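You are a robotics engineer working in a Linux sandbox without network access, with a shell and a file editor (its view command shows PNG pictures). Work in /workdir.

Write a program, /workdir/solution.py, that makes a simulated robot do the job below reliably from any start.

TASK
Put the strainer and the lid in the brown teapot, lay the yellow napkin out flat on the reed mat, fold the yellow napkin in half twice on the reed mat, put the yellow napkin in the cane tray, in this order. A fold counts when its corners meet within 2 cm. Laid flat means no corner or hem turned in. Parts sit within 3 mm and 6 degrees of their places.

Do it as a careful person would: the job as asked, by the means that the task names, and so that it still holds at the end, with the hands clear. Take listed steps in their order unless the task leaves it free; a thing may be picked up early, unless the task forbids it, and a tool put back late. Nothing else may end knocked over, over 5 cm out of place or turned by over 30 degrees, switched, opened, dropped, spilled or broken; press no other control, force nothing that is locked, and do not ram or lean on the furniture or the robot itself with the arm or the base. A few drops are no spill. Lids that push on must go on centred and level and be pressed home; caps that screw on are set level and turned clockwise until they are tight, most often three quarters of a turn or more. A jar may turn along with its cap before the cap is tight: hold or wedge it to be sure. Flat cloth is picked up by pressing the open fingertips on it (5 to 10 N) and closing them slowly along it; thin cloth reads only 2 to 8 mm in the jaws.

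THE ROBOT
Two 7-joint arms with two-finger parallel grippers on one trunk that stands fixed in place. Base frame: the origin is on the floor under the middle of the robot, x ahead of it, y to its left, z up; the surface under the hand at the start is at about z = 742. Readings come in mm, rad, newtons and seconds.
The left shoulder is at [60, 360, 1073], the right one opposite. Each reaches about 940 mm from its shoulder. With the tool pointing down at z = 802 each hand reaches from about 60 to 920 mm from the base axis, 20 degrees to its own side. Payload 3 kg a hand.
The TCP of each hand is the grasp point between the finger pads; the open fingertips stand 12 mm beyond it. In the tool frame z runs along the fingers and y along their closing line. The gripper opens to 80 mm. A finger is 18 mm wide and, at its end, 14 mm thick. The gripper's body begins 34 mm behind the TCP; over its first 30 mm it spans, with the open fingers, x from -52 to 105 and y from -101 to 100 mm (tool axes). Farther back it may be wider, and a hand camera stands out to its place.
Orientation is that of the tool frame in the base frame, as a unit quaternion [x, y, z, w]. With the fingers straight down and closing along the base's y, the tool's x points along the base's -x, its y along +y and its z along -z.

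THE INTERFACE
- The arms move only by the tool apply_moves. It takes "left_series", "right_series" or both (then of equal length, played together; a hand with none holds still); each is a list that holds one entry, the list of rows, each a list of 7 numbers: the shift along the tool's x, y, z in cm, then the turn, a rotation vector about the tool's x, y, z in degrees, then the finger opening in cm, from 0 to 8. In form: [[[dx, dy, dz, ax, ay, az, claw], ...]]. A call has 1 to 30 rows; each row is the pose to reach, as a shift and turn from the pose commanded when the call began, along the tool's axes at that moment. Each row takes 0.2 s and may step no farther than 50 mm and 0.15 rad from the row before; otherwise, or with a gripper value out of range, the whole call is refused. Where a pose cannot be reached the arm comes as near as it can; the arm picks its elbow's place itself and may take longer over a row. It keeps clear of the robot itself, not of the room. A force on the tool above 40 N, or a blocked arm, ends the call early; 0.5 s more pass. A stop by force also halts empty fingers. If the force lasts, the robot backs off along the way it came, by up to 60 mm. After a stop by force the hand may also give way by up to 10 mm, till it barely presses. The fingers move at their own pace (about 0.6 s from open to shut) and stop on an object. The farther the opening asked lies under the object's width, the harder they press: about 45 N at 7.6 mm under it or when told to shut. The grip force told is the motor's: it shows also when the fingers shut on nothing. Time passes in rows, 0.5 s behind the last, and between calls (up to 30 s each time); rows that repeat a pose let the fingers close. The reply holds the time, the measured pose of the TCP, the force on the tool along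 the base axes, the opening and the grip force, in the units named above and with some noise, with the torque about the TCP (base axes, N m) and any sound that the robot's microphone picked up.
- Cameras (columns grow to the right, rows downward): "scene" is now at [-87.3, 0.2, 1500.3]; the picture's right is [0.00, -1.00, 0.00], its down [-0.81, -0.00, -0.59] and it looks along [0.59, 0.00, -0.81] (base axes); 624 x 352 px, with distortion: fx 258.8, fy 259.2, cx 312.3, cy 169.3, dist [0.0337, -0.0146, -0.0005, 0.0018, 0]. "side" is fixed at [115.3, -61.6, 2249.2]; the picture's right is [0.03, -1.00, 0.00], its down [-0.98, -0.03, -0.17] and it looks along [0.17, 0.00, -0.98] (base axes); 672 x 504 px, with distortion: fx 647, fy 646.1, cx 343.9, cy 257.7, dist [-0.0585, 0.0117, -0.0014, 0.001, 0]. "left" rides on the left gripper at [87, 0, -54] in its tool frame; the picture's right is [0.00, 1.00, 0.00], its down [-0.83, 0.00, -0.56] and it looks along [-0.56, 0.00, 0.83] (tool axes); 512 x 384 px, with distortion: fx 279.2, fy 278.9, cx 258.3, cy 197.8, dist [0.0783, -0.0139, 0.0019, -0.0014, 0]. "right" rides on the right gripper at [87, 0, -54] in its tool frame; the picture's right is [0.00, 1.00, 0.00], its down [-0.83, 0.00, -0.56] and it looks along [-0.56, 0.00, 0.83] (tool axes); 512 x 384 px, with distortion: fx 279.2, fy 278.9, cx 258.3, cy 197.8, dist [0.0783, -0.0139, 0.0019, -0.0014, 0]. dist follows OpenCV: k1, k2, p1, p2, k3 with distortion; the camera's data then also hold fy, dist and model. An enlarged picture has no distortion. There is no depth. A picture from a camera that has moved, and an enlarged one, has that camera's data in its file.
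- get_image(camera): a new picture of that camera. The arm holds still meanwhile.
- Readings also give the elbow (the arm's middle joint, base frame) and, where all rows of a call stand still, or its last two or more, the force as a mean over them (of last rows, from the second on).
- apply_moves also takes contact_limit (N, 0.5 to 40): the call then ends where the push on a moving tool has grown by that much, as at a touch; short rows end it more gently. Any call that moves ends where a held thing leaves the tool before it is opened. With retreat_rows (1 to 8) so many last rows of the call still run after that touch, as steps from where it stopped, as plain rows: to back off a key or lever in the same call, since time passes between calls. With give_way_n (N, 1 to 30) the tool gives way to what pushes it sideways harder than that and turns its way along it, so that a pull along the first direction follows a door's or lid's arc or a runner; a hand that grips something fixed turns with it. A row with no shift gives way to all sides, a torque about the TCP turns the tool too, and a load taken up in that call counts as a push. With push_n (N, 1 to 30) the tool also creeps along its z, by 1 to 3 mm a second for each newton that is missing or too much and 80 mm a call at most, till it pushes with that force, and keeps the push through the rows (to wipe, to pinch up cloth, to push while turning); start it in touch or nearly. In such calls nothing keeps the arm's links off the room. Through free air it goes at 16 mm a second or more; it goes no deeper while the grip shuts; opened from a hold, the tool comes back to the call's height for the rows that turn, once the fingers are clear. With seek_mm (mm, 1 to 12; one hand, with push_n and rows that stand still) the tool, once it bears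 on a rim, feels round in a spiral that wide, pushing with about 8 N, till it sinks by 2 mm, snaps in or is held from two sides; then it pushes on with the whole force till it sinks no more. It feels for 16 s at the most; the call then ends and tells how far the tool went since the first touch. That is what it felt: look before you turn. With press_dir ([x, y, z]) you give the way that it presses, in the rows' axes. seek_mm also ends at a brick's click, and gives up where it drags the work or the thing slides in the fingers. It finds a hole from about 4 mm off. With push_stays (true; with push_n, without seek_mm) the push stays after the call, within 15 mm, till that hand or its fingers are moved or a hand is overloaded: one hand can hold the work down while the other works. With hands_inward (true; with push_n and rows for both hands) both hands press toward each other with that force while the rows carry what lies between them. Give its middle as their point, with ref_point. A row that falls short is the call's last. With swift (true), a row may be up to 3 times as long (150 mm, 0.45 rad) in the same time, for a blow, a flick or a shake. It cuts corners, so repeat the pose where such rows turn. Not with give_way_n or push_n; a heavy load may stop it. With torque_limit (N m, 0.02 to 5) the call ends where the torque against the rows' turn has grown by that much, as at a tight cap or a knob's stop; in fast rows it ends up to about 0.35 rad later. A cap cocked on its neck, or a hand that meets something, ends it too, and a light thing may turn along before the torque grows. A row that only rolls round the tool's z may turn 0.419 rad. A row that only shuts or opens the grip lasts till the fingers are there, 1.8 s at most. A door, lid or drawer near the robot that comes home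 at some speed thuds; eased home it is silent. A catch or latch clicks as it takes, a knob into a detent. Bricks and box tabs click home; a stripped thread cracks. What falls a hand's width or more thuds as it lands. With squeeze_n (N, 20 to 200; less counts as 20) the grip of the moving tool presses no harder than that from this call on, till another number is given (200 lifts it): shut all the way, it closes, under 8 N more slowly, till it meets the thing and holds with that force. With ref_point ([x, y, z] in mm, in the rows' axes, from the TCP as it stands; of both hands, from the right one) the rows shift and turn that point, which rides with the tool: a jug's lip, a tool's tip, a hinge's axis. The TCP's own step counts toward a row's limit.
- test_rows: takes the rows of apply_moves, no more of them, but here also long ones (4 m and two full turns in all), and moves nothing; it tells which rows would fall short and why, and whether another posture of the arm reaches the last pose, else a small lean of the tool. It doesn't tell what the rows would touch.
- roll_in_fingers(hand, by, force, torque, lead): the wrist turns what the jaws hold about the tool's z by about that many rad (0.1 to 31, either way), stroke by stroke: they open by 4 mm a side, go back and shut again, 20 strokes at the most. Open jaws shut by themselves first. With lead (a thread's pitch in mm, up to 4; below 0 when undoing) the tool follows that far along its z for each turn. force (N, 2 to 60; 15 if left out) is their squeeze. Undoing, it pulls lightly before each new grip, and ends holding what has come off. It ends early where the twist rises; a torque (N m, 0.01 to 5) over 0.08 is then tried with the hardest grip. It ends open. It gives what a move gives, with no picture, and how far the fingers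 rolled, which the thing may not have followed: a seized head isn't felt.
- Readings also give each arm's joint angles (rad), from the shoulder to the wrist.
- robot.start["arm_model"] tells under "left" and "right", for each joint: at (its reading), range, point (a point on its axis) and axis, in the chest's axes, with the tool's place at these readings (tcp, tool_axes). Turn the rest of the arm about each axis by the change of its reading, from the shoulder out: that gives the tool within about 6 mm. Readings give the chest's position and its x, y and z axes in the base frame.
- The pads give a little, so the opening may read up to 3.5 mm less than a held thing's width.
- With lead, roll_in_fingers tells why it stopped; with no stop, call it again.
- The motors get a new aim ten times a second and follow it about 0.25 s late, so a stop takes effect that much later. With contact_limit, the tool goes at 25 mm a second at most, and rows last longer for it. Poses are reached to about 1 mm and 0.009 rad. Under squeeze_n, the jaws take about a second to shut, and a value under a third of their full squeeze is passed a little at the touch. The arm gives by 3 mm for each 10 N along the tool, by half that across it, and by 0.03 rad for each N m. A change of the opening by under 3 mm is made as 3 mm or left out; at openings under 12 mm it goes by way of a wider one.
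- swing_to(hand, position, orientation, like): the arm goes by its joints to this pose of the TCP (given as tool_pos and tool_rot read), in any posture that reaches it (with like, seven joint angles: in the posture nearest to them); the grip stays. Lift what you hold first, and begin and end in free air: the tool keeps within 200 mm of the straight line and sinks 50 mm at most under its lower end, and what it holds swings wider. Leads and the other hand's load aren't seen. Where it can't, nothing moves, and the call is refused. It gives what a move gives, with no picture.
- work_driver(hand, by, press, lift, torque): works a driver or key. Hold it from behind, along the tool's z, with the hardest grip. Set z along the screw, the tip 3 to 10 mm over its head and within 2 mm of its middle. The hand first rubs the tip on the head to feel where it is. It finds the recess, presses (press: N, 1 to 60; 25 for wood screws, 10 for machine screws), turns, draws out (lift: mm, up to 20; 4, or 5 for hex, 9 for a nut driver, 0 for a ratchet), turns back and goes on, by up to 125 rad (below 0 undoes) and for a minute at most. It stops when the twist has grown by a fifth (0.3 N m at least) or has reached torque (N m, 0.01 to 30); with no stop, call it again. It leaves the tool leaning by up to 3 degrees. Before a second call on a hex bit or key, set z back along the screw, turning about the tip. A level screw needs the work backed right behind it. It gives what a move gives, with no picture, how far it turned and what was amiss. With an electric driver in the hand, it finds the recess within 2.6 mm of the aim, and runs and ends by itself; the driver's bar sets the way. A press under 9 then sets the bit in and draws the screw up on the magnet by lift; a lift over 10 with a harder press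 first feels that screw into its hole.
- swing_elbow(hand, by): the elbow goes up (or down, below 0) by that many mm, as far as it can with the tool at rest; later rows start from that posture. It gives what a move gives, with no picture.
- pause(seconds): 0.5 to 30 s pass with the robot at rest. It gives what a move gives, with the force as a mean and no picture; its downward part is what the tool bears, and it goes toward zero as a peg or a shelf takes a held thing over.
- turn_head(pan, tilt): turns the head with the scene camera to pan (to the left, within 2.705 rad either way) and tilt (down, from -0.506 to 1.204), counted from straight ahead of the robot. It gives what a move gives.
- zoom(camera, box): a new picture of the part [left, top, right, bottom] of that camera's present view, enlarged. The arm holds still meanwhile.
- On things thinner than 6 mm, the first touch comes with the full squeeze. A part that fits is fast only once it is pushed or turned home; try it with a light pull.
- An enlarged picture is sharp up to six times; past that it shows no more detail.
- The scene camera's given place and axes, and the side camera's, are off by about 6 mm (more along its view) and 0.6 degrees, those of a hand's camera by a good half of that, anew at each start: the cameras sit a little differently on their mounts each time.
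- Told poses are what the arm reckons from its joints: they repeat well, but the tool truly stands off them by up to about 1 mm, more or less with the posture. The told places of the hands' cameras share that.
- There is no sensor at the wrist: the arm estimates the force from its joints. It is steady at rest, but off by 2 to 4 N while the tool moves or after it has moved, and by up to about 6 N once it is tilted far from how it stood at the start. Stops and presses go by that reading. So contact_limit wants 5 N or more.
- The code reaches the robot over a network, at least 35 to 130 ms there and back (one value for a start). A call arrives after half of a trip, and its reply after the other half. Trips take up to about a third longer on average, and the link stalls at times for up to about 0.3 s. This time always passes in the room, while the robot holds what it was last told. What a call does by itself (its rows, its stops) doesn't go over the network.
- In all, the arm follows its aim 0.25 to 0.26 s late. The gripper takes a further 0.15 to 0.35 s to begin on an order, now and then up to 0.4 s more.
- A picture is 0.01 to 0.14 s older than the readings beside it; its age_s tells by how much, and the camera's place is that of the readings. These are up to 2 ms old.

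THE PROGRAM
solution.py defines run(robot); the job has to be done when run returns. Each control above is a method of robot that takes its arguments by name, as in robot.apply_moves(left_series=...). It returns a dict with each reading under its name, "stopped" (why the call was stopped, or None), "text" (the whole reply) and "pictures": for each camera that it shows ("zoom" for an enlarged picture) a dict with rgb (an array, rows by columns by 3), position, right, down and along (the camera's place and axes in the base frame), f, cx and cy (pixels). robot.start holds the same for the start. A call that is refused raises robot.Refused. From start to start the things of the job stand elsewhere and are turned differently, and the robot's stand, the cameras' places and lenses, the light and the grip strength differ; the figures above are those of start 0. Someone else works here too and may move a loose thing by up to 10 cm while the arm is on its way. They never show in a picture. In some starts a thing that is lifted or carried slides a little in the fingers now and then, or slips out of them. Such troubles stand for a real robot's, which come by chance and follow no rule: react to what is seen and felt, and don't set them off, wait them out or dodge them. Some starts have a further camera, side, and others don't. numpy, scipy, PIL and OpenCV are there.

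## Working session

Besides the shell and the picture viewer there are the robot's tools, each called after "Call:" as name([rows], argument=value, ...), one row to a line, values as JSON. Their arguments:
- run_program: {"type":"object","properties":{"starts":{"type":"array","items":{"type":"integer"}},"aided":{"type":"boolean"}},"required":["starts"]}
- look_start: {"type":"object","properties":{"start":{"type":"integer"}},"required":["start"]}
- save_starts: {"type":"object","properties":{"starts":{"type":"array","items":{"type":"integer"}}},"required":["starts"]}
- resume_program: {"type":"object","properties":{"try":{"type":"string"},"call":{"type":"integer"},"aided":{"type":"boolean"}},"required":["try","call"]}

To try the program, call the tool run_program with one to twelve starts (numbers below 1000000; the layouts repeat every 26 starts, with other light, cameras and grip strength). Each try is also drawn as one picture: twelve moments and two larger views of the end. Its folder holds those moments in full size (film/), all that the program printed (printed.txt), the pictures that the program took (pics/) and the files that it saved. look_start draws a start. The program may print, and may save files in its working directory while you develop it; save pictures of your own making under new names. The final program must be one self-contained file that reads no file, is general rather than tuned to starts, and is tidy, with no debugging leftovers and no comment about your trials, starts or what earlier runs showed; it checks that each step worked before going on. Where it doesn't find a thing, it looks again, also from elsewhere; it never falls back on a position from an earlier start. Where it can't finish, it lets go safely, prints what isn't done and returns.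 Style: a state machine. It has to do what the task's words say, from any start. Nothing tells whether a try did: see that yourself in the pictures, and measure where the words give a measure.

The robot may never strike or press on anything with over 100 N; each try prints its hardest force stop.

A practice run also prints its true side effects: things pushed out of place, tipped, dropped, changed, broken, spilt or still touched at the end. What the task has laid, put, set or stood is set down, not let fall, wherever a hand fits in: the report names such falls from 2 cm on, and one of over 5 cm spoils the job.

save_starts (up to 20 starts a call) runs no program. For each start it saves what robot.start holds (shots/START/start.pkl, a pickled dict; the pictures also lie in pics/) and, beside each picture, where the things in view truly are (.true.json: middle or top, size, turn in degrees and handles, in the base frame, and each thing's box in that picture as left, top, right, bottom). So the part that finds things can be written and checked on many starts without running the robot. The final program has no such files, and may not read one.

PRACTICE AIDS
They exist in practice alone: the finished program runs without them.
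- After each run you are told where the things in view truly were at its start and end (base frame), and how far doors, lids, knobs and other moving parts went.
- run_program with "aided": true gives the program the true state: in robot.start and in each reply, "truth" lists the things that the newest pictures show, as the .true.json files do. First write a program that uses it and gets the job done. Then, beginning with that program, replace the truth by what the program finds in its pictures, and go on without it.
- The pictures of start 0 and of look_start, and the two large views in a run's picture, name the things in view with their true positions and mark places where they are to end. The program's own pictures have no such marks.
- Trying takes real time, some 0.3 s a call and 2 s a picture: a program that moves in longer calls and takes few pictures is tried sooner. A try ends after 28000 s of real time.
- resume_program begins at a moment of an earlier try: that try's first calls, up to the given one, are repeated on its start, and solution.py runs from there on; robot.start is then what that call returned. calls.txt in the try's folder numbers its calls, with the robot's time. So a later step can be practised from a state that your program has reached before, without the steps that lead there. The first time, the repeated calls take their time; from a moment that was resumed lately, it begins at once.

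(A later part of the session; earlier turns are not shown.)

```bash
cd /workdir; sed -n 150,227p dev/p_outline.py
```

```text
        """Its corners as near right, far right, far left and near left, with a long side leading from the first."""
        quads = [np.roll(self.quad(), k, 0) for k in range(4)]
        quad = max(quads, key=lambda q: (dist(q[0], q[1]) > 0.75 * NAPKIN, q[1, 0] - q[0, 0]))
        tips = [min((c.tip for c in self.corners), key=lambda tip: dist(tip, p), default=p) for p in quad]
        return np.array([tip if dist(tip, p) < 16 else p for tip, p in zip(tips, quad)])

    def hem_course(self, a, b):
        """Where the hem from a to b should run, going by the check line beside it, and by how much the edge falls short."""
        direction, steps, depths = unit(b - a), np.arange(-9.0, dist(a, b) + 9, 3), np.arange(-25.0, 60)
        probes = a + steps[:, None, None] * direction + depths[:, None] * across(direction)
        lines = median_filter(self.sample(self.lines, probes), (9, 1)) * (np.abs(depths - HEM_INSET) < 19)
        powers, weights = np.vander(steps / NAPKIN - 0.5, 4), lines.max(1).clip(0, 0.08) * 12
        fit = least_squares(lambda c: np.r_[weights * (powers @ c - depths[lines.argmax(1)]), c[:3] / 40],
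                            [0, 0, 0, HEM_INSET], loss="cauchy", f_scale=2.0)
        margins = powers @ fit.x - depths[(self.sample(self.mask, probes) | (depths > 58)).argmax(1)]
        inset = np.clip(np.percentile(margins, 75), HEM_INSET - 3, HEM_INSET + 3)
        course = a + steps[:, None] * direction + (powers @ fit.x - inset)[:, None] * across(direction)
        return course, inset - margins * (np.median(weights) > 0.3)

    def flaws(self):
        """What is amiss at each corner (near right, far right, far left, near left) and along the hem after it."""
        quad = self.quad()
        quad = np.roll(quad, -int(np.argmin(quad.sum(1))), 0)
        courses, shortfalls = zip(*(self.hem_course(a, b) for a, b in zip(quad, np.roll(quad, -1, 0))))
        quad = np.array([crossing(line_through(courses[k - 1][-8:]), line_through(courses[k][:8])) for k in range(4)])
        missing = [max(-self.depth(p), 0) for p in quad]
        flaws = []
        for k, (corner, course) in enumerate(zip(quad, courses)):
            ends = k, (k + 1) % 4
            clear = np.all([(course - quad[i]) @ unit(quad[j] - quad[i]) > 15 + 1.5 * missing[i] for i, j in (ends, ends[::-1])], 0)
            shortfall = gaussian_filter1d(shortfalls[k], 1.0) * clear
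            blunt = self.bends(11)[np.linalg.norm(self.edge - corner, axis=1) < missing[k] + 14].max(initial=0) < 60
            flaws.append(Flaw(corner, unit(corner - self.middle), missing[k] - (8 if blunt else 10)))
            flaws.append(Flaw(course[shortfall.argmax()], -across(unit(course[-1] - course[0])), shortfall.max() - 10))
        return flaws

    def top_hem(self, corner, direction, inward):
        """The top layer's hem that leaves this corner, going by the two check lines beside it, and how unbroken they are."""
        steps, depths, found = np.arange(22.0, 124, 2), np.arange(5.0, 140), []
        for slant in np.linspace(-0.24, 0.24, 17):
            strip = self.sample(self.lines, corner + steps[:, None] * direction + (depths[:, None] + slant * steps)[..., None] * inward)
            crest = strip - np.minimum(np.roll(strip, 7, 0), np.roll(strip, -7, 0))
            plain = np.percentile(maximum_filter1d(crest, 5, axis=0), 12, axis=1)
            both = np.minimum(plain[:65], maximum_filter1d(plain, 9)[round(CHECK):][:65])
            best = int(np.argmax(both + np.mean(strip[:65], 1)))
            found.append((both[best] + np.mean(strip[best]), both[best], depths[best], slant))
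        _, plain, depth, slant = max(found)
        return (corner + (depth - HEM_INSET) * inward, unit(direction + slant * inward)), plain

    def side_toward(self, direction):
        """The side of its box that points most nearly this way, as a vector."""
        return max((sign * side for side in self.box()[1:] for sign in (1, -1)), key=lambda side: unit(side) @ direction)

    def gap(self, first, second, height, halves=np.inf):
        """How far apart the corners lie where these two sides begin; the top layer stands this high.

        Along the second side the top and the bottom layer are halves long together, which places a hidden bottom corner.
        """
        corner, first, second = self.box()[0] - (first + second) / 2, unit(first), unit(second)
        hems, plain = zip(self.top_hem(corner, first, second), self.top_hem(corner, second, first))
        if min(plain) < 0.045:
            return np.inf
        top = self.plan.lifted(crossing(*hems), height)
        aside, ahead = ((self.edge - top) @ way for way in (first, second))
        crease = ahead[(np.abs(aside - 28) < 17) & (ahead > 80)]
        tips = [self.edge[np.argmin(self.edge @ way)] for way in (first + 0.4 * second, second + 0.4 * first)]
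        tips += [top, top + second * max(2 * np.median(crease) - halves if crease.size else 0, 0)]
        return max(dist(a, b) for a in tips for b in tips)

    def depth(self, point):
        """How far inside the edge the point lies."""
        return cv2.pointPolygonTest(self.edge.astype(np.float32), point.tolist(), True)

    def inward(self, tip):
        return unit(self.edge[np.linalg.norm(self.edge - tip, axis=1) < 40].mean(0) - tip)

    def nearest(self, point):
        return self.edge[np.argmin(np.linalg.norm(self.edge - point, axis=1))]
```

```bash
cd /workdir; cat tools/fake.py; ls shots | tr '\n' ' '; python3 - <<'E'
import json,glob
f=sorted(glob.glob('/workdir/shots/25/pics/*scene*.true.json')); print(f); print(open(f[0]).read()[:1500])
E
cat runs/086_start1065/printed.txt | tr '\n' ';' | cut -c1-3500; sed -n '/^class Table/,$p' dev/p_eyes.py
```

```text
# a kinematic stand-in for the robot: catches coding slips before a real run
import sys,pickle,glob,json,os,numpy as np
from scipy.spatial.transform import Rotation
class Refused(Exception): pass
class Fake:
    Refused=Refused
    def __init__(s,start,looks):
        s.start=pickle.load(open(f'/workdir/shots/{start}/start.pkl','rb')); T={}
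        for f in glob.glob(f'/workdir/shots/{start}/pics/*.true.json'):
            d=json.load(open(f))
            for t in (d if isinstance(d,list) else d.get('things',d)): T[t['name']]=t
        s.start['truth']=list(T.values()); s.r={k:v for k,v in s.start.items() if k!='pictures'}; s.looks=looks; s.k=0
    def out(s,**k): return {**s.r,'stopped':None,'text':'',**k}
    def apply_moves(s,left_series=None,right_series=None,**o):
        for h,ser in (('left',left_series),('right',right_series)):
            if not ser: continue
            rows=np.array(ser[0]); assert len(rows)<=30; prev=np.zeros(7)
            for r in rows:
                assert np.linalg.norm(r[:3]-prev[:3])<=5.0*(3 if o.get('swift') else 1),('step',r,prev); assert 0<=r[6]<=8
                assert (Rotation.from_rotvec(prev[3:6],degrees=True).inv()*Rotation.from_rotvec(r[3:6],degrees=True)).magnitude()<=0.15*(3 if o.get('swift') else 1),('turn',r,prev); prev=r
            R=Rotation.from_quat(s.r[h+'_tool_rot']); s.r[h+'_tool_pos']=(np.array(s.r[h+'_tool_pos'])+R.apply(r[:3]*10)).tolist()
            s.r[h+'_tool_rot']=(R*Rotation.from_rotvec(r[3:6],degrees=True)).as_quat().tolist(); s.r[h+'_opening']=max(r[6]*10,2.0)
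        s.r['t']=s.r['t']+0.2*len(rows)+0.6
        return s.out()
    def test_rows(s,**k): return {'text':'ok'}
    def swing_to(s,hand,position,orientation,**k): s.r[hand+"_tool_pos"]=position; s.r[hand+"_tool_rot"]=orientation; return s.out()
    def pause(s,seconds): return s.out()
    def get_image(s,camera): return s.out(pictures=s.start['pictures'])
    def zoom(s,camera,box):
        if camera!='scene': s.k+=1
        v=pickle.load(open(s.looks[s.k%len(s.looks)],'rb'))['view']
        return s.out(pictures={'zoom':dict(rgb=v['rgb'],position=v['position'],right=v['axes'][0],down=v['axes'][1],along=v['axes'][2],f=v['focal'][0],cx=v['centre'][0],cy=v['centre'][1])})
if __name__=='__main__':
    st=int(sys.argv[1]); looks=sorted(glob.glob(sys.argv[2])); os.makedirs(f'/tmp/fake_start{st}',exist_ok=True); os.chdir(f'/tmp/fake_start{st}'); open('log.txt','w')
    ns={}; exec(compile(open('/workdir/solution.py').read(),'solution.py','exec'),ns); ns['run'](Fake(st,looks))
0 1 10 11 12 13 14 15 16 17 18 19 2 20 21 22 23 24 25 26 27 28 29 3 30 31 32 33 34 35 36 37 38 39 4 5 6 7 8 9 ['/workdir/shots/25/pics/000_scene.true.json']
{"time_s": 0.0, "things": [{"name": "teapot strainer", "centre": [794.0, 28.0, 768.0], "size": [59.0, 59.0, 57.0], "yaw": -100.0, "tilt": 0, "foot_top_z": [740.0, 797.0], "box": [246, 143, 263, 163]}, {"name": "brown teapot lid", "centre": [895.0, 57.0, 756.0], "size": [60.0, 60.0, 33.0], "yaw": 172.0, "tilt": 0, "foot_top_z": [740.0, 773.0], "box": [239, 136, 254, 147]}, {"name": "yellow napkin", "centre": [602.0, 105.0, 759.0], "corners": [[639.0, 197.0, 742.0], [505.0, 102.0, 741.0], [542.0, 26.0, 748.0], [699.0, 65.0, 741.0]], "top_z": 811.0, "own_corners": [[505.0, 102.0, 741.0], [543.0, 33.0, 741.0], [682.0, 47.0, 742.0], [584.0, 124.0, 776.0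]], "lies_open": 0.23, "box": [208, 170, 262, 223]}, {"name": "reed mat", "top": [665.0, -270.0, 742.0], "size": [440.0, 440.0], "yaw": 0.0}, {"name": "tea tray", "top": [647.0, -620.0, 745.0], "size": [206.0, 346.0], "yaw": -90.0}, {"name": "cane tray", "centre": [647.0, -620.0, 751.0], "size": [220.0, 360.0, 22.0], "yaw": -90.0, "tilt": 0, "foot_top_z": [740.0, 762.0], "box": [388, 126, 485, 200]}]}
0 s: survey;23 s: find part;27 s: pick part;35 s: pick part;46 s: set part on mat;54 s: pick part;64 s: seat part;78 s: check seat;81 s: find part;84 s: pick part;101 s: set part on mat;109 s: pick part;123 s: seat part;135 s: check seat;140 s: spread;144 s: choose hanging;144 s: drag;165 s: spread;167 s: choose hanging;167 s: lay;188 s: spread;192 s: choose hanging;192 s: lay;213 s: spread;219 s: choose hanging;219 s: lay;238 s: spread;242 s: choose hanging;242 s: lay;265 s: spread;270 s: smooth;270 s: comb;270 s: turn round;281 s: spread;286 s: smooth;286 s: comb;286 s: turn round;297 s: spread;302 s: smooth;302 s: comb;311 s: centre;317 s: spread;321 s: smooth;321 s: iron;327 s: spread;335 s: smooth;335 s: comb;344 s: centre;350 s: spread;354 s: smooth;354 s: comb;364 s: centre;369 s: spread;373 s: smooth;373 s: iron;379 s: spread;387 s: smooth;387 s: comb;397 s: centre;402 s: spread;406 s: smooth;406 s: iron;415 s: spread;420 s: smooth;420 s: fold once;447 s: check fold;The corners look 16 mm apart.;453 s: turn strip;453 s: start over;473 s: spread;476 s: choose hanging;476 s: lay;495 s: spread;500 s: smooth;500 s: tauten;500 s: spread;501 s: smooth;501 s: tauten;501 s: spread;503 s: smooth;503 s: lay again;503 s: choose hanging;503 s: lay;524 s: spread;530 s: smooth;530 s: iron;541 s: spread;547 s: smooth;547 s: iron;557 s: spread;563 s: smooth;563 s: tauten;571 s: spread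;575 s: smooth;575 s: iron;586 s: spread;592 s: smooth;592 s: tauten;600 s: spread;604 s: smooth;604 s: fold once;635 s: check fold;The corners look 6 mm apart.;640 s: turn strip;640 s: start over;660 s: spread;663 s: choose hanging;663 s: lay;684 s: spread;689 s: choose hanging;689 s: lay;708 s: spread;713 s: smooth;713 s: tauten;713 s: spread;714 s: smooth;714 s: tauten;714 s: spread;716 s: smooth;716 s: lay again;716 s: choose hanging;716 s: lay;736 s: spread;742 s: smooth;742 s: comb;742 s: turn round;754 s: spread;760 s: smooth;760 s: comb;770 s: centre;776 s: spread;780 s: smooth;780 s: iron;789 s: spread;794 s: smooth;794 s: iron;803 s: spread;808 s: smooth;808 s: iron;818 s: spread;823 s: smooth;823 s: tauten;831 s: spread;836 s: smooth;836 s: iron;844 s: spread;849 s: smooth;849 s: fold once;876 s: check fold;The corners look 12 mm apart.;880 s: turn strip;880 s: start over;901 s: spread;904 s: choose hanging;904 s: lay;922 s: spread;928 s: choose hanging;928 s: lay;950 s: spread;956 s: choose hanging;956 s: lay;983 s: spread;990 s: smooth;990 s: comb;999 s: centre;1005 s: spread;1009 s: smooth;1009 s: iron;1019 s: spread;1025 s: smooth;1025 s: iron;1025 s: turn round;1036 s: spread;1041 s: smooth;1041 s: tauten;1041 s: spread;1043 s: smooth;1043 s: tauten;1043 s: spread;1044 s: smooth;1044 s: iron;1054 s: spread;1060 s: smooth;1060 s: iron;1068 s: spread;1073 s: smooth;1073 s: comb;1073 s: turn round;1084 s: spread;1088 s: smooth;1088 s: fold once;1119 s: check fold;The corners look 13 mm apart.;1124 s: turn strip;1135 s: check fold;The corners look 13 mm apart.;1140 s: fold again;1172 s: check fold;The corners look 26 mm apart.;1177 s: start over;1196 s: spread;1199 s: choose hanging;1199 s: lay;1218 s: spread;1222 s: smooth;1222 s: iron;1222 s: turn round;1233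 s: spread;1238 s: smooth;1238 s: iron;1245 s: spread;1253 s: smooth;1253 s: comb;1253 s: turn round;1264 s: spread;1270 s: smooth;1270 s: tauten;1270 s: spread;1272 s: smooth;1272 s: tauten;1272 s: spread;1273 s: smooth;1273 s: lay again;1273 s: choose hanging;1273 s: lay;1300 s: spread;1304 s: sm
class Table:
    """Where the mat, the tray and the teapot are."""

    def __init__(self, arms, eyes):
        self.arms, self.eyes = arms, eyes
        self.mat = self.tray = self.pot = None
        self.tray_yaw = 0.0

    def find_mat(self):
        """Finds the mat, and by its edges and its colour sets the hand cameras right."""
        yaws = range(-12, 13, 3)
        for pan, tilt in ((None, None), (0.0, 0.85), (-0.4, 0.75), (0.4, 0.75)):
            if pan is not None:
                self.arms.travel({h: self.eyes.parked(h, [0, 250 * SIDE[h]]) for h in HANDS})
                self.arms.call("turn_head", pan=pan, tilt=tilt)
            middle, _, share = find_rectangle(self.eyes.view("scene"), MAT, at([650, 0], MAT_Z), np.array([550, 750]), yaws)
            if share < 0.55:
                continue
            views = [(h, self.eyes.view(self.eyes.go_over(middle, h, yaw)))
                     for h, yaw in (("right", 0), ("right", 90), ("left", -90), ("left", 0))]
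            middle, yaw, _ = find_rectangle(views[0][1], MAT, middle, 320, yaws)
            self.mat, errors, share = calibrate(views, MAT, middle, yaw)
            if share > 0.8:
                self.eyes.errors.update(errors)
                for hand, view in views:
                    plan = Plan(view, self.mat, 200, MAT_Z, 4.0)
                    red, yellow = np.median(tint(plan.rgb[plan.seen]), 0)
                    self.eyes.gains[hand] = np.exp([-red, 0.0, yellow])
                return
        raise Stuck("the reed mat was not found")

    def find_tray(self):
        """Finds the cane tray beside the mat, and the teapot by its mouth or by what is in it."""
        for shift, yaw in (((0, -350), 90), ((-30, -350), 0), ((-70, -480), 0)):
            near = at(self.mat + shift, TRAY_RIM_Z)
            view = self.eyes.view(self.eyes.go_over(near, "right", yaw))
            middle, self.tray_yaw, share = find_rectangle(view, TRAY, near, 330, range(-30, 31, 3))
            self.tray = middle[:2]
            pot = self.pot_in(view, self.tray, 300)
            self.pot = self.pot if pot is None else pot
            if share > 0.4 and self.pot is not None:
                return
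        raise Stuck("the cane tray with the teapot was not found")

    def pot_in(self, view, near, half):
        for thing, z in ((STRAINER.look, STRAINER.seat), (MOUTH, TRAY_Z)):
            foot = find_round(view, thing, near, half, lambda _: z)
            if foot is not None:
                return foot[:2]
        return None

    def in_tray(self, points, margin=0.0):
        local = (np.asarray(points)[..., :2] - self.tray) @ turn(UP, self.tray_yaw)[:2, :2]
        return (np.abs(local) < TRAY_SIZE / 2 + margin).all(-1)

    def on_mat(self, points, margin=0.0):
        return (np.abs(np.asarray(points)[..., :2] - self.mat) < MAT_HALF + margin).all(-1)

    def floor(self, spot):
        return MAT_Z if self.on_mat(spot, 8) else TRAY_Z if self.in_tray(spot) else TABLE_Z

    def has_room(self, position, rotation):
        """True if the fingers keep clear of the tray's rim, and the gripper's body of the table and the teapot."""
        if position[2] < TRAY_RIM_Z + FINGERTIP and self.in_tray(position, 22) and not self.in_tray(position, -38):
            return False
        lowest = position[2] + min(rotation[2] @ (x, y, -34) for x, wide in ((-52, 101), (52, 101), (100, 30)) for y in (-wide, wide))
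        x, y, _ = (at(self.pot, position[2] + 34) - position) @ rotation
        return lowest > MAT_Z and np.hypot(max(-52 - x, x - 105, 0), max(abs(y) - 101, 0)) >= np.interp(lowest, (830, 850, 875), (98, 45, 0))

    def places(self, first):
        """Where to look for a thing: where it was last, then all over the table."""
        shifts = ((70, 340), (0, 0), (0, -350), (250, 300), (-100, 430), (250, -100))
        return ([] if first is None else [first[:2]]) + [self.mat + shift for shift in shifts]

    def napkin_in(self, view, near, half, scale=1.0):
        plan = Plan(view, near, half, self.floor(near) + 1, scale)
        return Outline(plan, self.in_tray(plan.grid, 12))
```

```bash
cd /workdir; for s in 1045 1061; do cat runs/086_start$s/printed.txt | tr '\n' ';' | sed 's/ s: /:/g' | cut -c1-3500; echo; echo; done; grep -n "def clear" -A32 dev/p_core.py
```

```text
0:survey;20:find part;23:pick part;32:set part on mat;40:pick part;51:seat part;63:check seat;66:find part;70:pick part;78:set part on mat;87:pick part;99:seat part;110:check seat;114:spread;118:choose hanging;118:drag;140:spread;146:choose hanging;146:lay;168:spread;174:choose hanging;174:lay;198:spread;203:smooth;203:tauten;212:spread;217:smooth;217:tauten;226:spread;232:smooth;232:lay again;232:choose hanging;232:lay;252:spread;262:choose hanging;262:lay;288:spread;293:smooth;293:comb;303:centre;309:spread;313:smooth;313:comb;324:centre;330:spread;334:smooth;334:tauten;341:spread;345:smooth;345:fold once;377:check fold;The corners look 15 mm apart.;381:turn strip;392:check fold;The corners look 16 mm apart.;397:fold again;425:check fold;The corners look 20 mm apart.;436:stow;465:check stowed;The corners look 23 mm apart.;477:start over;502:spread;505:choose hanging;505:peel;531:spread;534:choose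 hanging;534:peel;559:spread;564:choose hanging;564:peel;588:spread;592:choose hanging;592:peel;617:spread;620:choose hanging;620:peel;645:spread;650:choose hanging;650:peel;676:spread;679:choose hanging;679:lay;700:spread;706:choose hanging;706:peel;733:spread;738:choose hanging;738:lay;757:spread;761:choose hanging;761:drag;782:spread;785:choose hanging;785:lay;804:spread;809:choose hanging;809:lay;832:spread;840:smooth;840:tauten;849:spread;854:smooth;854:comb;865:centre;872:spread;878:smooth;878:comb;888:centre;893:spread;898:smooth;898:iron;908:spread;914:smooth;914:comb;923:centre;928:spread;933:smooth;933:iron;942:spread;946:smooth;946:iron;957:spread;963:smooth;963:lay again;963:choose hanging;963:lay;982:spread;992:choose hanging;992:lay;1014:spread;1023:choose hanging;1023:lay;1042:spread;1046:smooth;1046:comb;1056:centre;1062:spread;1068:smooth;1068:iron;1079:spread;1085:smooth;1085:lay again;1085:choose hanging;1085:lay;1109:spread;1113:smooth;1113:comb;1123:centre;1129:spread;1134:smooth;1134:lay again;1134:choose hanging;1134:lay;1156:spread;1162:smooth;1162:comb;1172:centre;1178:spread;1182:smooth;1182:iron;1193:spread;1199:smooth;1199:lay again;1199:choose hanging;1199:lay;1222:spread;1228:smooth;1228:comb;1238:centre;1245:spread;1250:smooth;1250:iron;1259:spread;1263:smooth;1263:comb;1274:centre;1280:spread;1285:smooth;1285:iron;1294:spread;1299:smooth;1299:iron;1299:turn round;1308:spread;1314:smooth;1314:iron;1324:spread;1330:smooth;1330:lay again;1330:choose hanging;1330:lay;1349:spread;1353:smooth;1353:fold once;1384:check fold;The corners look 13 mm apart.;1388:turn strip;1399:check fold;The corners look 12 mm apart.;1404:fold again;1437:check fold;The corners look 14 mm apart.;1448:stow;1476:check stowed;The corners look 31 mm apart.;1488:start over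;1514:spread;1517:choose hanging;1517:peel;1544:spread;1546:choose hanging;1546:lay;1565:spread;1568:smooth;Stopped: smoothing the napkin did not work.;Not done: lay the napkin out flat; fold the napkin in half twice; put the napkin in the tray.;


0:survey;18:find part;23:pick part;32:set part on mat;39:pick part;50:seat part;64:check seat;66:find part;70:pick part;78:set part on mat;87:pick part;97:seat part;110:check seat;113:spread;116:choose hanging;116:drag;123:spread;130:choose hanging;130:drag;152:spread;154:choose hanging;154:lay;175:spread;181:choose hanging;181:lay;203:spread;209:choose hanging;209:lay;232:spread;242:choose hanging;242:lay;270:spread;276:smooth;276:comb;286:centre;291:spread;296:smooth;296:iron;305:spread;310:smooth;310:comb;320:centre;327:spread;331:smooth;331:comb;341:centre;348:spread;352:smooth;352:comb;363:centre;369:spread;374:smooth;374:comb;384:centre;390:spread;395:smooth;395:lay again;395:choose hanging;395:lay;421:spread;433:smooth;433:iron;442:spread;448:smooth;448:iron;458:spread;463:smooth;463:tauten;472:spread;478:smooth;478:fold once;504:check fold;The corners look 11 mm apart.;509:turn strip;520:check fold;The corners look 12 mm apart.;524:fold again;553:check fold;The corners look 15 mm apart.;567:stow;594:check stowed;The corners look 20 mm apart.;597:start over;615:spread;620:choose hanging;620:lay;641:spread;656:choose hanging;656:lay;679:spread;683:smooth;683:tauten;696:spread;703:smooth;703:comb;703:turn round;713:spread;717:smooth;717:comb;717:turn round;729:spread;735:smooth;735:comb;746:centre;752:spread;759:smooth;759:comb;770:centre;776:spread;782:smooth;782:iron;793:spread;801:smooth;801:comb;812:centre;818:spread;823:smooth;823:lay again;823:choose hanging;823:lay;846:spread;849:smooth;849:comb;859:centre;864:spread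;871:smooth;871:iron;881:spread;889:smooth;889:comb;900:centre;906:spread;913:smooth;913:iron;922:spread;927:smooth;927:lay again;927:choose hanging;927:lay;948:spread;954:smooth;954:comb;965:centre;971:spread;978:smooth;978:iron;987:spread;992:smooth;992:iron;1002:spread;1008:smooth;1008:comb;1008:turn round;1019:spread;1025:smooth;1025:comb;1035:centre;1042:spread;1046:smooth;1046:iron;1056:spread;1066:smooth;1066:tauten;1073:spread;1077:smooth;1077:comb;1088:centre;1094:spread;1099:smooth;1099:lay again;1099:choose hanging;1099:lay;1125:spread;1129:smooth;1129:iron;1138:spread;1143:smooth;1143:tauten;1150:spread;1154:smooth;1154:fold once;1186:check fold;The corners look 9 mm apart.;1190:turn strip;1201:check fold;The corners look 6 mm apart.;1206:fold again;1206:turn strip;1215:check fold;The corners look 8 mm apart.;1221:fold again;1249:check fold;The corners look 22 mm apart.;1256:start over;1276:spread;1279:choose hanging;1279:drag;1301:spread;1307:choose hanging;1307:drag;1331:spread;1334:choose hanging;1334:lay;1352:spread;1356:choose hanging;1356:lay;1375:spread;1383:smooth;1383:comb;1395:centre;1402:spread;1410:smooth;1410:iron;1420:spread;1424:smooth;1424:comb;1435:centre;1441:spread;1446:smooth;1446:comb;1456:centre;1462:spread;1467:smooth;1467:comb;1467:turn round;1477:spread;1483:smooth;1483:iron;1493:spread;1498:smooth;1498:lay again;1498:choose hanging;1498:lay;1521:spread;1525:smooth;1525:comb;1536:centre;1543:spread;1550:smooth;1550:iron;1559:spread;1563:smooth;Stopped: smoothing the napkin did not work.;Not done: lay the napkin out flat; fold the napkin in half twice; put the napkin in the tray.;


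194:    def clear(self, ways):
195-        """True if the hands can go these ways without falling short."""
196-        series = {}
197-        for h, poses in self.trace(ways).items():
198-            picked = np.linspace(len(poses) - 1, 0, min(len(poses), 30)).round().astype(int)[::-1]
199-            series[h + "_series"] = [self.rows(h, [poses[k] for k in picked])]
200-        try:
201-            return not any("fall short" in key for key in self.robot.test_rows(**series))
202-        except self.robot.Refused:
203-            return False
204-
205-    def swing(self, hand, position, rotation, **options):
206-        try:
207-            reply = self.call("swing_to", hand=hand, position=position.tolist(),
208-                              orientation=Rotation.from_matrix(rotation).as_quat().tolist(), **options)
209-        except self.robot.Refused:
210-            return False
211-        arrived = not reply["stopped"] and dist(self.pose(hand)[0], position) < 5
212-        self.aim[hand] = (position, rotation) if arrived else self.pose(hand)
213-        self.unsure = self.unsure - {hand} if arrived else self.unsure | {hand}
214-        return arrived
215-
216-    def unwind(self, hand):
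217-        """A swing on the spot brings a twisted upper arm back into the plane of the arm, and makes the aim sure again."""
218-        joints = [float(j) for j in self.reading[hand + "_joint angles"]]
219-        twisted = abs(joints[2]) > 0.55 and self.aim[hand][0][2] > SAFE_HEIGHT + 30
220-        if twisted:
221-            joints[0] = -SIDE[hand] * float(np.radians(self.bearing(hand, self.aim[hand][0])))
222-            joints[2] = joints[4] = 0.0
223-        if twisted or hand in self.unsure and self.aim[hand][0][2] > SAFE_HEIGHT - 10:
224-            self.swing(hand, *self.aim[hand], like=joints)
225-
226-    def travel(self, goals):
```

```bash
cd /workdir; cat tools/pk5.py; cat tools/common.py; ls runs/*/v*check_stowed*napkin.pkl 2>/dev/null | wc -l; ls runs/*/v*check_fold*napkin.pkl | wc -l; nproc; for d in runs/08[0-6]_*; do echo $d $(stat -c %y $d/printed.txt | cut -c12-19) $(tail -1 $d/calls.txt | cut -c1-40); done | tail -50
```

```text
exec(open('pk3.py').read().split('for did,Ks')[0])
F=[];D=[];prev=None
for r,o,a,b,raw,D2,D3 in R:
    C=r['C']-r['C'][0]; L=np.c_[-C[:,:2]@b,C[:,:2]@a,C[:,2]]
    if r['did']=='fold_again':
        prev=(r['name'][:7],L)
        if r['name'][:3] in('082','083'): F.append(L+(r['name'][:3]=='082')*np.array([[0,0,0]]*2+[[3,0,0]]*2))
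    elif prev and prev[0]==r['name'][:7]: D.append(L-prev[1]); prev=None
print(len(F),len(D)); print(np.mean(D,0),np.std(D,0))
def sp(L,n): return np.linalg.norm(L[:,None,:n]-L[:,:n],axis=-1).max()
for s in range(2,-12,-1):
    S=np.array([[0,0,0]]*2+[[s,0,0]]*2)
    print(s,*[f'{np.mean([[sp(L+S,n)<t and sp(L+S+d,n)<t for d in D] for L in F]):.2f}' for n,t in((2,20),(2,17),(3,20))])
import sys, glob, pickle, numpy as np, cv2, re
def load(*parts):
    ns={}; exec(compile(''.join(open(f'/workdir/dev/{p}.py').read() for p in parts),'parts','exec'),ns); return ns
def mkview(ns,d):
    v=ns['View'].__new__(ns['View']); v.__dict__.update(d); v.rgb=v.rgb.astype(np.float32); return v
def sheet(ims,cols,out='/tmp/m.png',w=None):
    if w: ims=[cv2.resize(i,(w,int(w*i.shape[0]/i.shape[1])),interpolation=cv2.INTER_AREA) for i in ims]
    H=max(i.shape[0] for i in ims); W=max(i.shape[1] for i in ims); o=[]
    for i in ims:
        if i.ndim==2: i=np.dstack([i]*3)
        c=np.zeros((H,W,3),np.uint8); c[:i.shape[0],:i.shape[1]]=i; o.append(c)
    while len(o)%cols: o.append(o[0]*0)
    cv2.imwrite(out,np.vstack([np.hstack(o[k:k+cols]) for k in range(0,len(o),cols)]))
np.set_printoptions(precision=2, suppress=True, linewidth=200)
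def allns(): return load('p_head','p_core','p_shapes','p_outline','p_eyes','p_teapot','p_cloth','p_fold','p_job')
def C(T,n): t=T[n]; return np.array(t.get('centre') or t['top'],float)
def bgr(rgb): return np.clip(rgb[:,:,::-1],0,255).astype(np.uint8).copy()
def label(im,t,y=14): cv2.putText(im,t,(2,y),0,.45,(0,0,0),3); cv2.putText(im,t,(2,y),0,.45,(255,255,255),1); return im
def ld(ns,f): d=pickle.load(open(f,'rb')); d['v']=mkview(ns,d['view']); return d
79
469
2
runs/081_start182 10:00:08 314 627.3 s apply_moves
runs/081_start183 09:58:00 285 628.8 s apply_moves
runs/081_start184 10:03:44 300 627.2 s apply_moves
runs/081_start185 09:59:35 291 660.8 s apply_moves
runs/081_start186 09:59:19 304 633.2 s apply_moves
runs/081_start187 10:01:01 285 637.4 s apply_moves
runs/081_start188 09:58:35 274 640.5 s swing_to
runs/082_start208 10:45:33 295 643.5 s apply_moves
runs/082_start209 10:50:32 324 651.9 s apply_moves
runs/082_start210 10:48:29 319 645.2 s apply_moves
runs/082_start212 10:44:11 282 645.2 s apply_moves
runs/082_start213 10:47:55 291 660.2 s apply_moves
runs/082_start214 10:49:25 350 650.6 s swing_to
runs/082_start216 10:50:44 350 654.1 s apply_moves
runs/082_start218 10:50:28 329 665.3 s apply_moves
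runs/082_start221 10:42:52 308 644.5 s apply_moves
runs/082_start224 10:46:38 309 668.0 s apply_moves
runs/082_start227 10:42:33 316 644.4 s apply_moves
runs/082_start228 10:42:30 288 649.0 s apply_moves
runs/083_start237 12:04:05 423 966.0 s apply_moves
runs/083_start241 12:00:04 437 972.6 s apply_moves
runs/083_start243 11:54:19 441 970.7 s apply_moves
runs/083_start245 12:01:10 439 968.6 s apply_moves
runs/083_start246 11:58:38 442 973.6 s apply_moves
runs/083_start247 12:05:29 433 965.2 s apply_moves
runs/083_start248 11:49:05 462 975.7 s apply_moves
runs/083_start249 12:00:13 431 967.5 s apply_moves
runs/083_start251 12:02:04 432 986.8 s apply_moves
runs/083_start255 11:49:04 415 966.5 s apply_moves
runs/083_start257 11:54:09 449 964.5 s apply_moves
runs/083_start259 11:56:11 489 977.7 s apply_moves
runs/084_start259 12:21:07 97 79.1 s test_rows
runs/085_start221 12:32:30 92 172.5 s apply_moves
runs/085_start248 12:33:27 112 189.3 s apply_moves
runs/085_start249 12:33:51 100 177.9 s apply_moves
runs/085_start255 12:35:49 113 191.9 s apply_moves
runs/085_start257 12:33:43 111 186.8 s apply_moves
runs/085_start259 12:32:28 108 175.9 s apply_moves
runs/086_start1040 13:55:50 589 1478.0 s apply_moves
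runs/086_start1042 13:04:14 193 386.7 s apply_moves
runs/086_start1044 13:47:18 551 1254.0 s apply_moves
runs/086_start1045 14:07:57 658 1571.9 s apply_moves
runs/086_start1048 13:02:19 190 360.4 s apply_moves
runs/086_start1050 14:04:40 689 1549.7 s apply_moves
runs/086_start1054 13:03:25 182 393.9 s apply_moves
runs/086_start1056 13:01:51 172 351.6 s apply_moves
runs/086_start1060 13:06:19 202 406.3 s apply_moves
runs/086_start1061 13:58:14 651 1567.8 s apply_moves
runs/086_start1063 13:03:38 194 403.6 s apply_moves
runs/086_start1065 14:05:03 756 1570.2 s apply_moves
```

```bash
cd /workdir/tools; cat pk3.py; echo ------; cat pk4.py; echo -----; cat pk.py | head -40; cat pk2.py | head -40
```

```text
from pk2 import *
from itertools import product
R=[]
for r in outlines():
    o,Cn=r['o'],r['C']; s=[o.side_toward(c) for c in r['creases']]; a,b=map(unit,s); corner=o.box()[0]-(s[0]+s[1])/2
    (h1,p1),(h2,p2)=o.top_hem(corner,a,b),o.top_hem(corner,b,a)
    if min(p1,p2)<.045: continue
    raw=crossing(h1,h2)
    D2=np.linalg.norm(Cn[:,None,:2]-Cn[:,:2],axis=-1).max(); D3=np.linalg.norm(Cn[:,None]-Cn,axis=-1).max()
    R.append((r,o,a,b,raw,D2,D3))
def est(x,h,K,Ka,k,back,lo=12,hi=45):
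    r,o,a,b,raw,D2,D3=x; top=o.plan.lifted(raw,h)
    tips=[o.edge[np.argmin(o.edge@w)] for w in(a+k*b,b+k*a)]
    def reach(way,side):
        off=(o.edge-top)@side; al=(o.edge-top)@way; m=(off>lo)&(off<hi)&(al>80); return np.median(al[m]) if m.any() else 0
    tips+= [top+back*b,top+max(2*reach(b,a)-K,0)*b,top+max(2*reach(a,b)-Ka,0)*a]
    P=np.array(tips); return np.linalg.norm(P[:,None]-P,axis=-1).max()
for did,Ks in(('fold_again',(276,279,282,285,288,999)),('stow',(260,263,266,269,272,999))):
    X=[x for x in R if x[0]['did']==did]; T=np.array([x[5] for x in X]); res=[]
    for h,K,Ka,k,back,(lo,hi) in product((9,),Ks,(999,300,294),(.2,.4,.7),(0,3),((12,45),(12,120))):
        E=np.array([est(x,h,K,Ka,k,back,lo,hi) for x in X]); res.append((round(np.corrcoef(E,np.minimum(T,32))[0,1],3),round(np.std(E-np.minimum(T,32)),1),round(np.mean(E-T),1),K,Ka,k,back,hi))
    print(did,len(X)); [print(*x) for x in sorted(res,reverse=True)[:10]]; print(*[x for x in res if x[3]==999 and x[4]==999 and x[5]==.4 and x[6]==0][0])
    for x in X[:3]: print(x[1].plan.eye-np.r_[x[4],0])
------
exec(open('pk3.py').read().split('for did,Ks')[0])
for did,K in(('fold_again',279),('stow',263)):
  for k,hi in((.4,45),(.4,120),(.7,120)):
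    X=[x for x in R if x[0]['did']==did]
    print(did,k,hi,' '.join(f'{e:.0f}:{a:.0f}/{b:.0f}' for e,a,b in sorted((est(x,9,K,999,k,0,12,hi),x[5],x[6]) for x in X)))
A=[];B=[]
for r,o,a,b,raw,D2,D3 in R:
    err=o.plan.lifted(raw,9)-r['C'][3,:2]; z=r['C'][3,2]-(743 if r['did']!='stow' else 746); e=(raw-o.plan.eye[:2])/o.plan.eye[2]
    for w,k in((a,0),(b,1)): A.append([e@w*(z-9),e@w,k==0,k==1,(z-9)*k,(z-9)*(1-k)]); B.append(err@w)
A=np.array(A,float);B=np.array(B); c=np.linalg.lstsq(A,B,rcond=None)[0]; print(c,B.std(),(B-A@c).std(),(B-A@c)[::2].std(),(B-A@c)[1::2].std())
-----
import sys; sys.path.insert(0,'/workdir/tools')
from common import *
import json
ns=allns(); globals().update({k:ns[k] for k in('unit','dist','across','crossing','Table')})
rows=[]
for run in sys.argv[1].split(','):
  for r in sorted(glob.glob(f'/workdir/runs/{run}*')):
    # layer order from the log
    orders=[]; st={}; kind=None; near=None
    for l in open(r+'/log.txt'):
        if 'STATE fold_' in l: kind=l.split()[-1]
        if ' QUAD ' in l: Q=np.array(json.loads(l.split('QUAD')[1]))
        if ' STAGE start' in l:
            C0=np.array(json.loads(l.split('start')[1])['C'])
            if kind=='fold_once': near=np.argsort(C0[:,0])[:2]
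            elif near is not None:
                d=unit(Q[1:3].mean(0)-Q[[0,3]].mean(0)); o=np.argsort(C0[:,:2]@d); src,dst=o[:2],o[2:]
                orders.append((int(l[1:].split()[0]),[*sorted(dst,key=lambda k:k in near),*sorted(src,key=lambda k:k not in near)],Q))
    for f in sorted(glob.glob(r+'/v*check_*napkin.pkl')):
        d=ld(ns,f)
        if d['did'] not in('fold_again','stow') or len(d.get('creases',[]))!=2: continue
        n=int(f.split('/v')[1][:4]); c=[x for x in orders if x[0]<n]
        if not c: continue
        _,order,Q=c[-1]
        Cn=np.array(d['truth']['yellow napkin']['own_corners'],float)[order]
        t=Table(None,None); t.mat,t.tray,t.tray_yaw=d['mat'],d['tray'],d['tray_yaw']
        o=t.napkin_in(d['v'],d['c'],280)
        if np.linalg.norm(o.box()[2])>200: continue
        o.plan.rgb=o.plan.rgb.astype(np.float16); 
        rows.append(dict(name=r.split('/')[-1][:3]+'_'+r.split('start')[-1]+f'_{n}',did=d['did'],C=Cn,Q=Q,creases=d['creases'],o={**o.__dict__,'plan':o.plan.__dict__,'corners':[]}))
pickle.dump(rows,open('/tmp/pk.pkl','wb')); print(len(rows))
import sys; sys.path.insert(0,'/workdir/tools')
from common import *
ns=allns(); globals().update({k:ns[k] for k in('unit','dist','across','crossing','Table','line_through')})
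def outlines():
    for r in pickle.load(open('/tmp/pk.pkl','rb')):
        o=ns['Outline'].__new__(ns['Outline']); o.__dict__.update(r['o']); p=ns['Plan'].__new__(ns['Plan']); p.__dict__.update(r['o']['plan']); o.plan=p; r['o']=o; yield r
def i(v): return '('+','.join(f'{x:3.0f}' for x in v)+')'
if __name__=='__main__':
  for r in outlines():
    o,Cn=r['o'],r['C']; s=[o.side_toward(c) for c in r['creases']]; a,b=map(unit,s); corner=o.box()[0]-(s[0]+s[1])/2
    (h1,p1),(h2,p2)=o.top_hem(corner,a,b),o.top_hem(corner,b,a); top=o.plan.lifted(crossing(h1,h2),9)
    # lengths of the top layer from its corner to the creases
    def reach(way,side):
        off=(o.edge-top)@side; al=(o.edge-top)@way; m=(off>12)&(off<45)&(al>80); return np.median(al[m]) if m.any() else 0
    Fa,Fb=reach(a,b),reach(b,a)
    R=Cn-Cn[0]; D2=np.linalg.norm(Cn[:,None,:2]-Cn[:,:2],axis=-1).max(); D3=np.linalg.norm(Cn[:,None]-Cn,axis=-1).max()
    print(r['name'].ljust(12),r['did'][-4:],f'est {o.gap(*s,9):3.0f} true {D2:3.0f}/{D3:3.0f} v',i(-R[1:,:2]@b),'u',i(R[1:,:2]@a),'z',i(R[1:,2]),'toperr',i([(top-Cn[3,:2])@-b,(top-Cn[3,:2])@a]),f'F {Fa:.0f} {Fb:.0f}','box',i(np.linalg.norm(s,axis=1)),'mem',i([((o.edge-r['Q'][1:3].mean(0))@-b).max(),(top-r['Q'][1:3].mean(0))@-b]) if r['did']!='stow' else '')
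```

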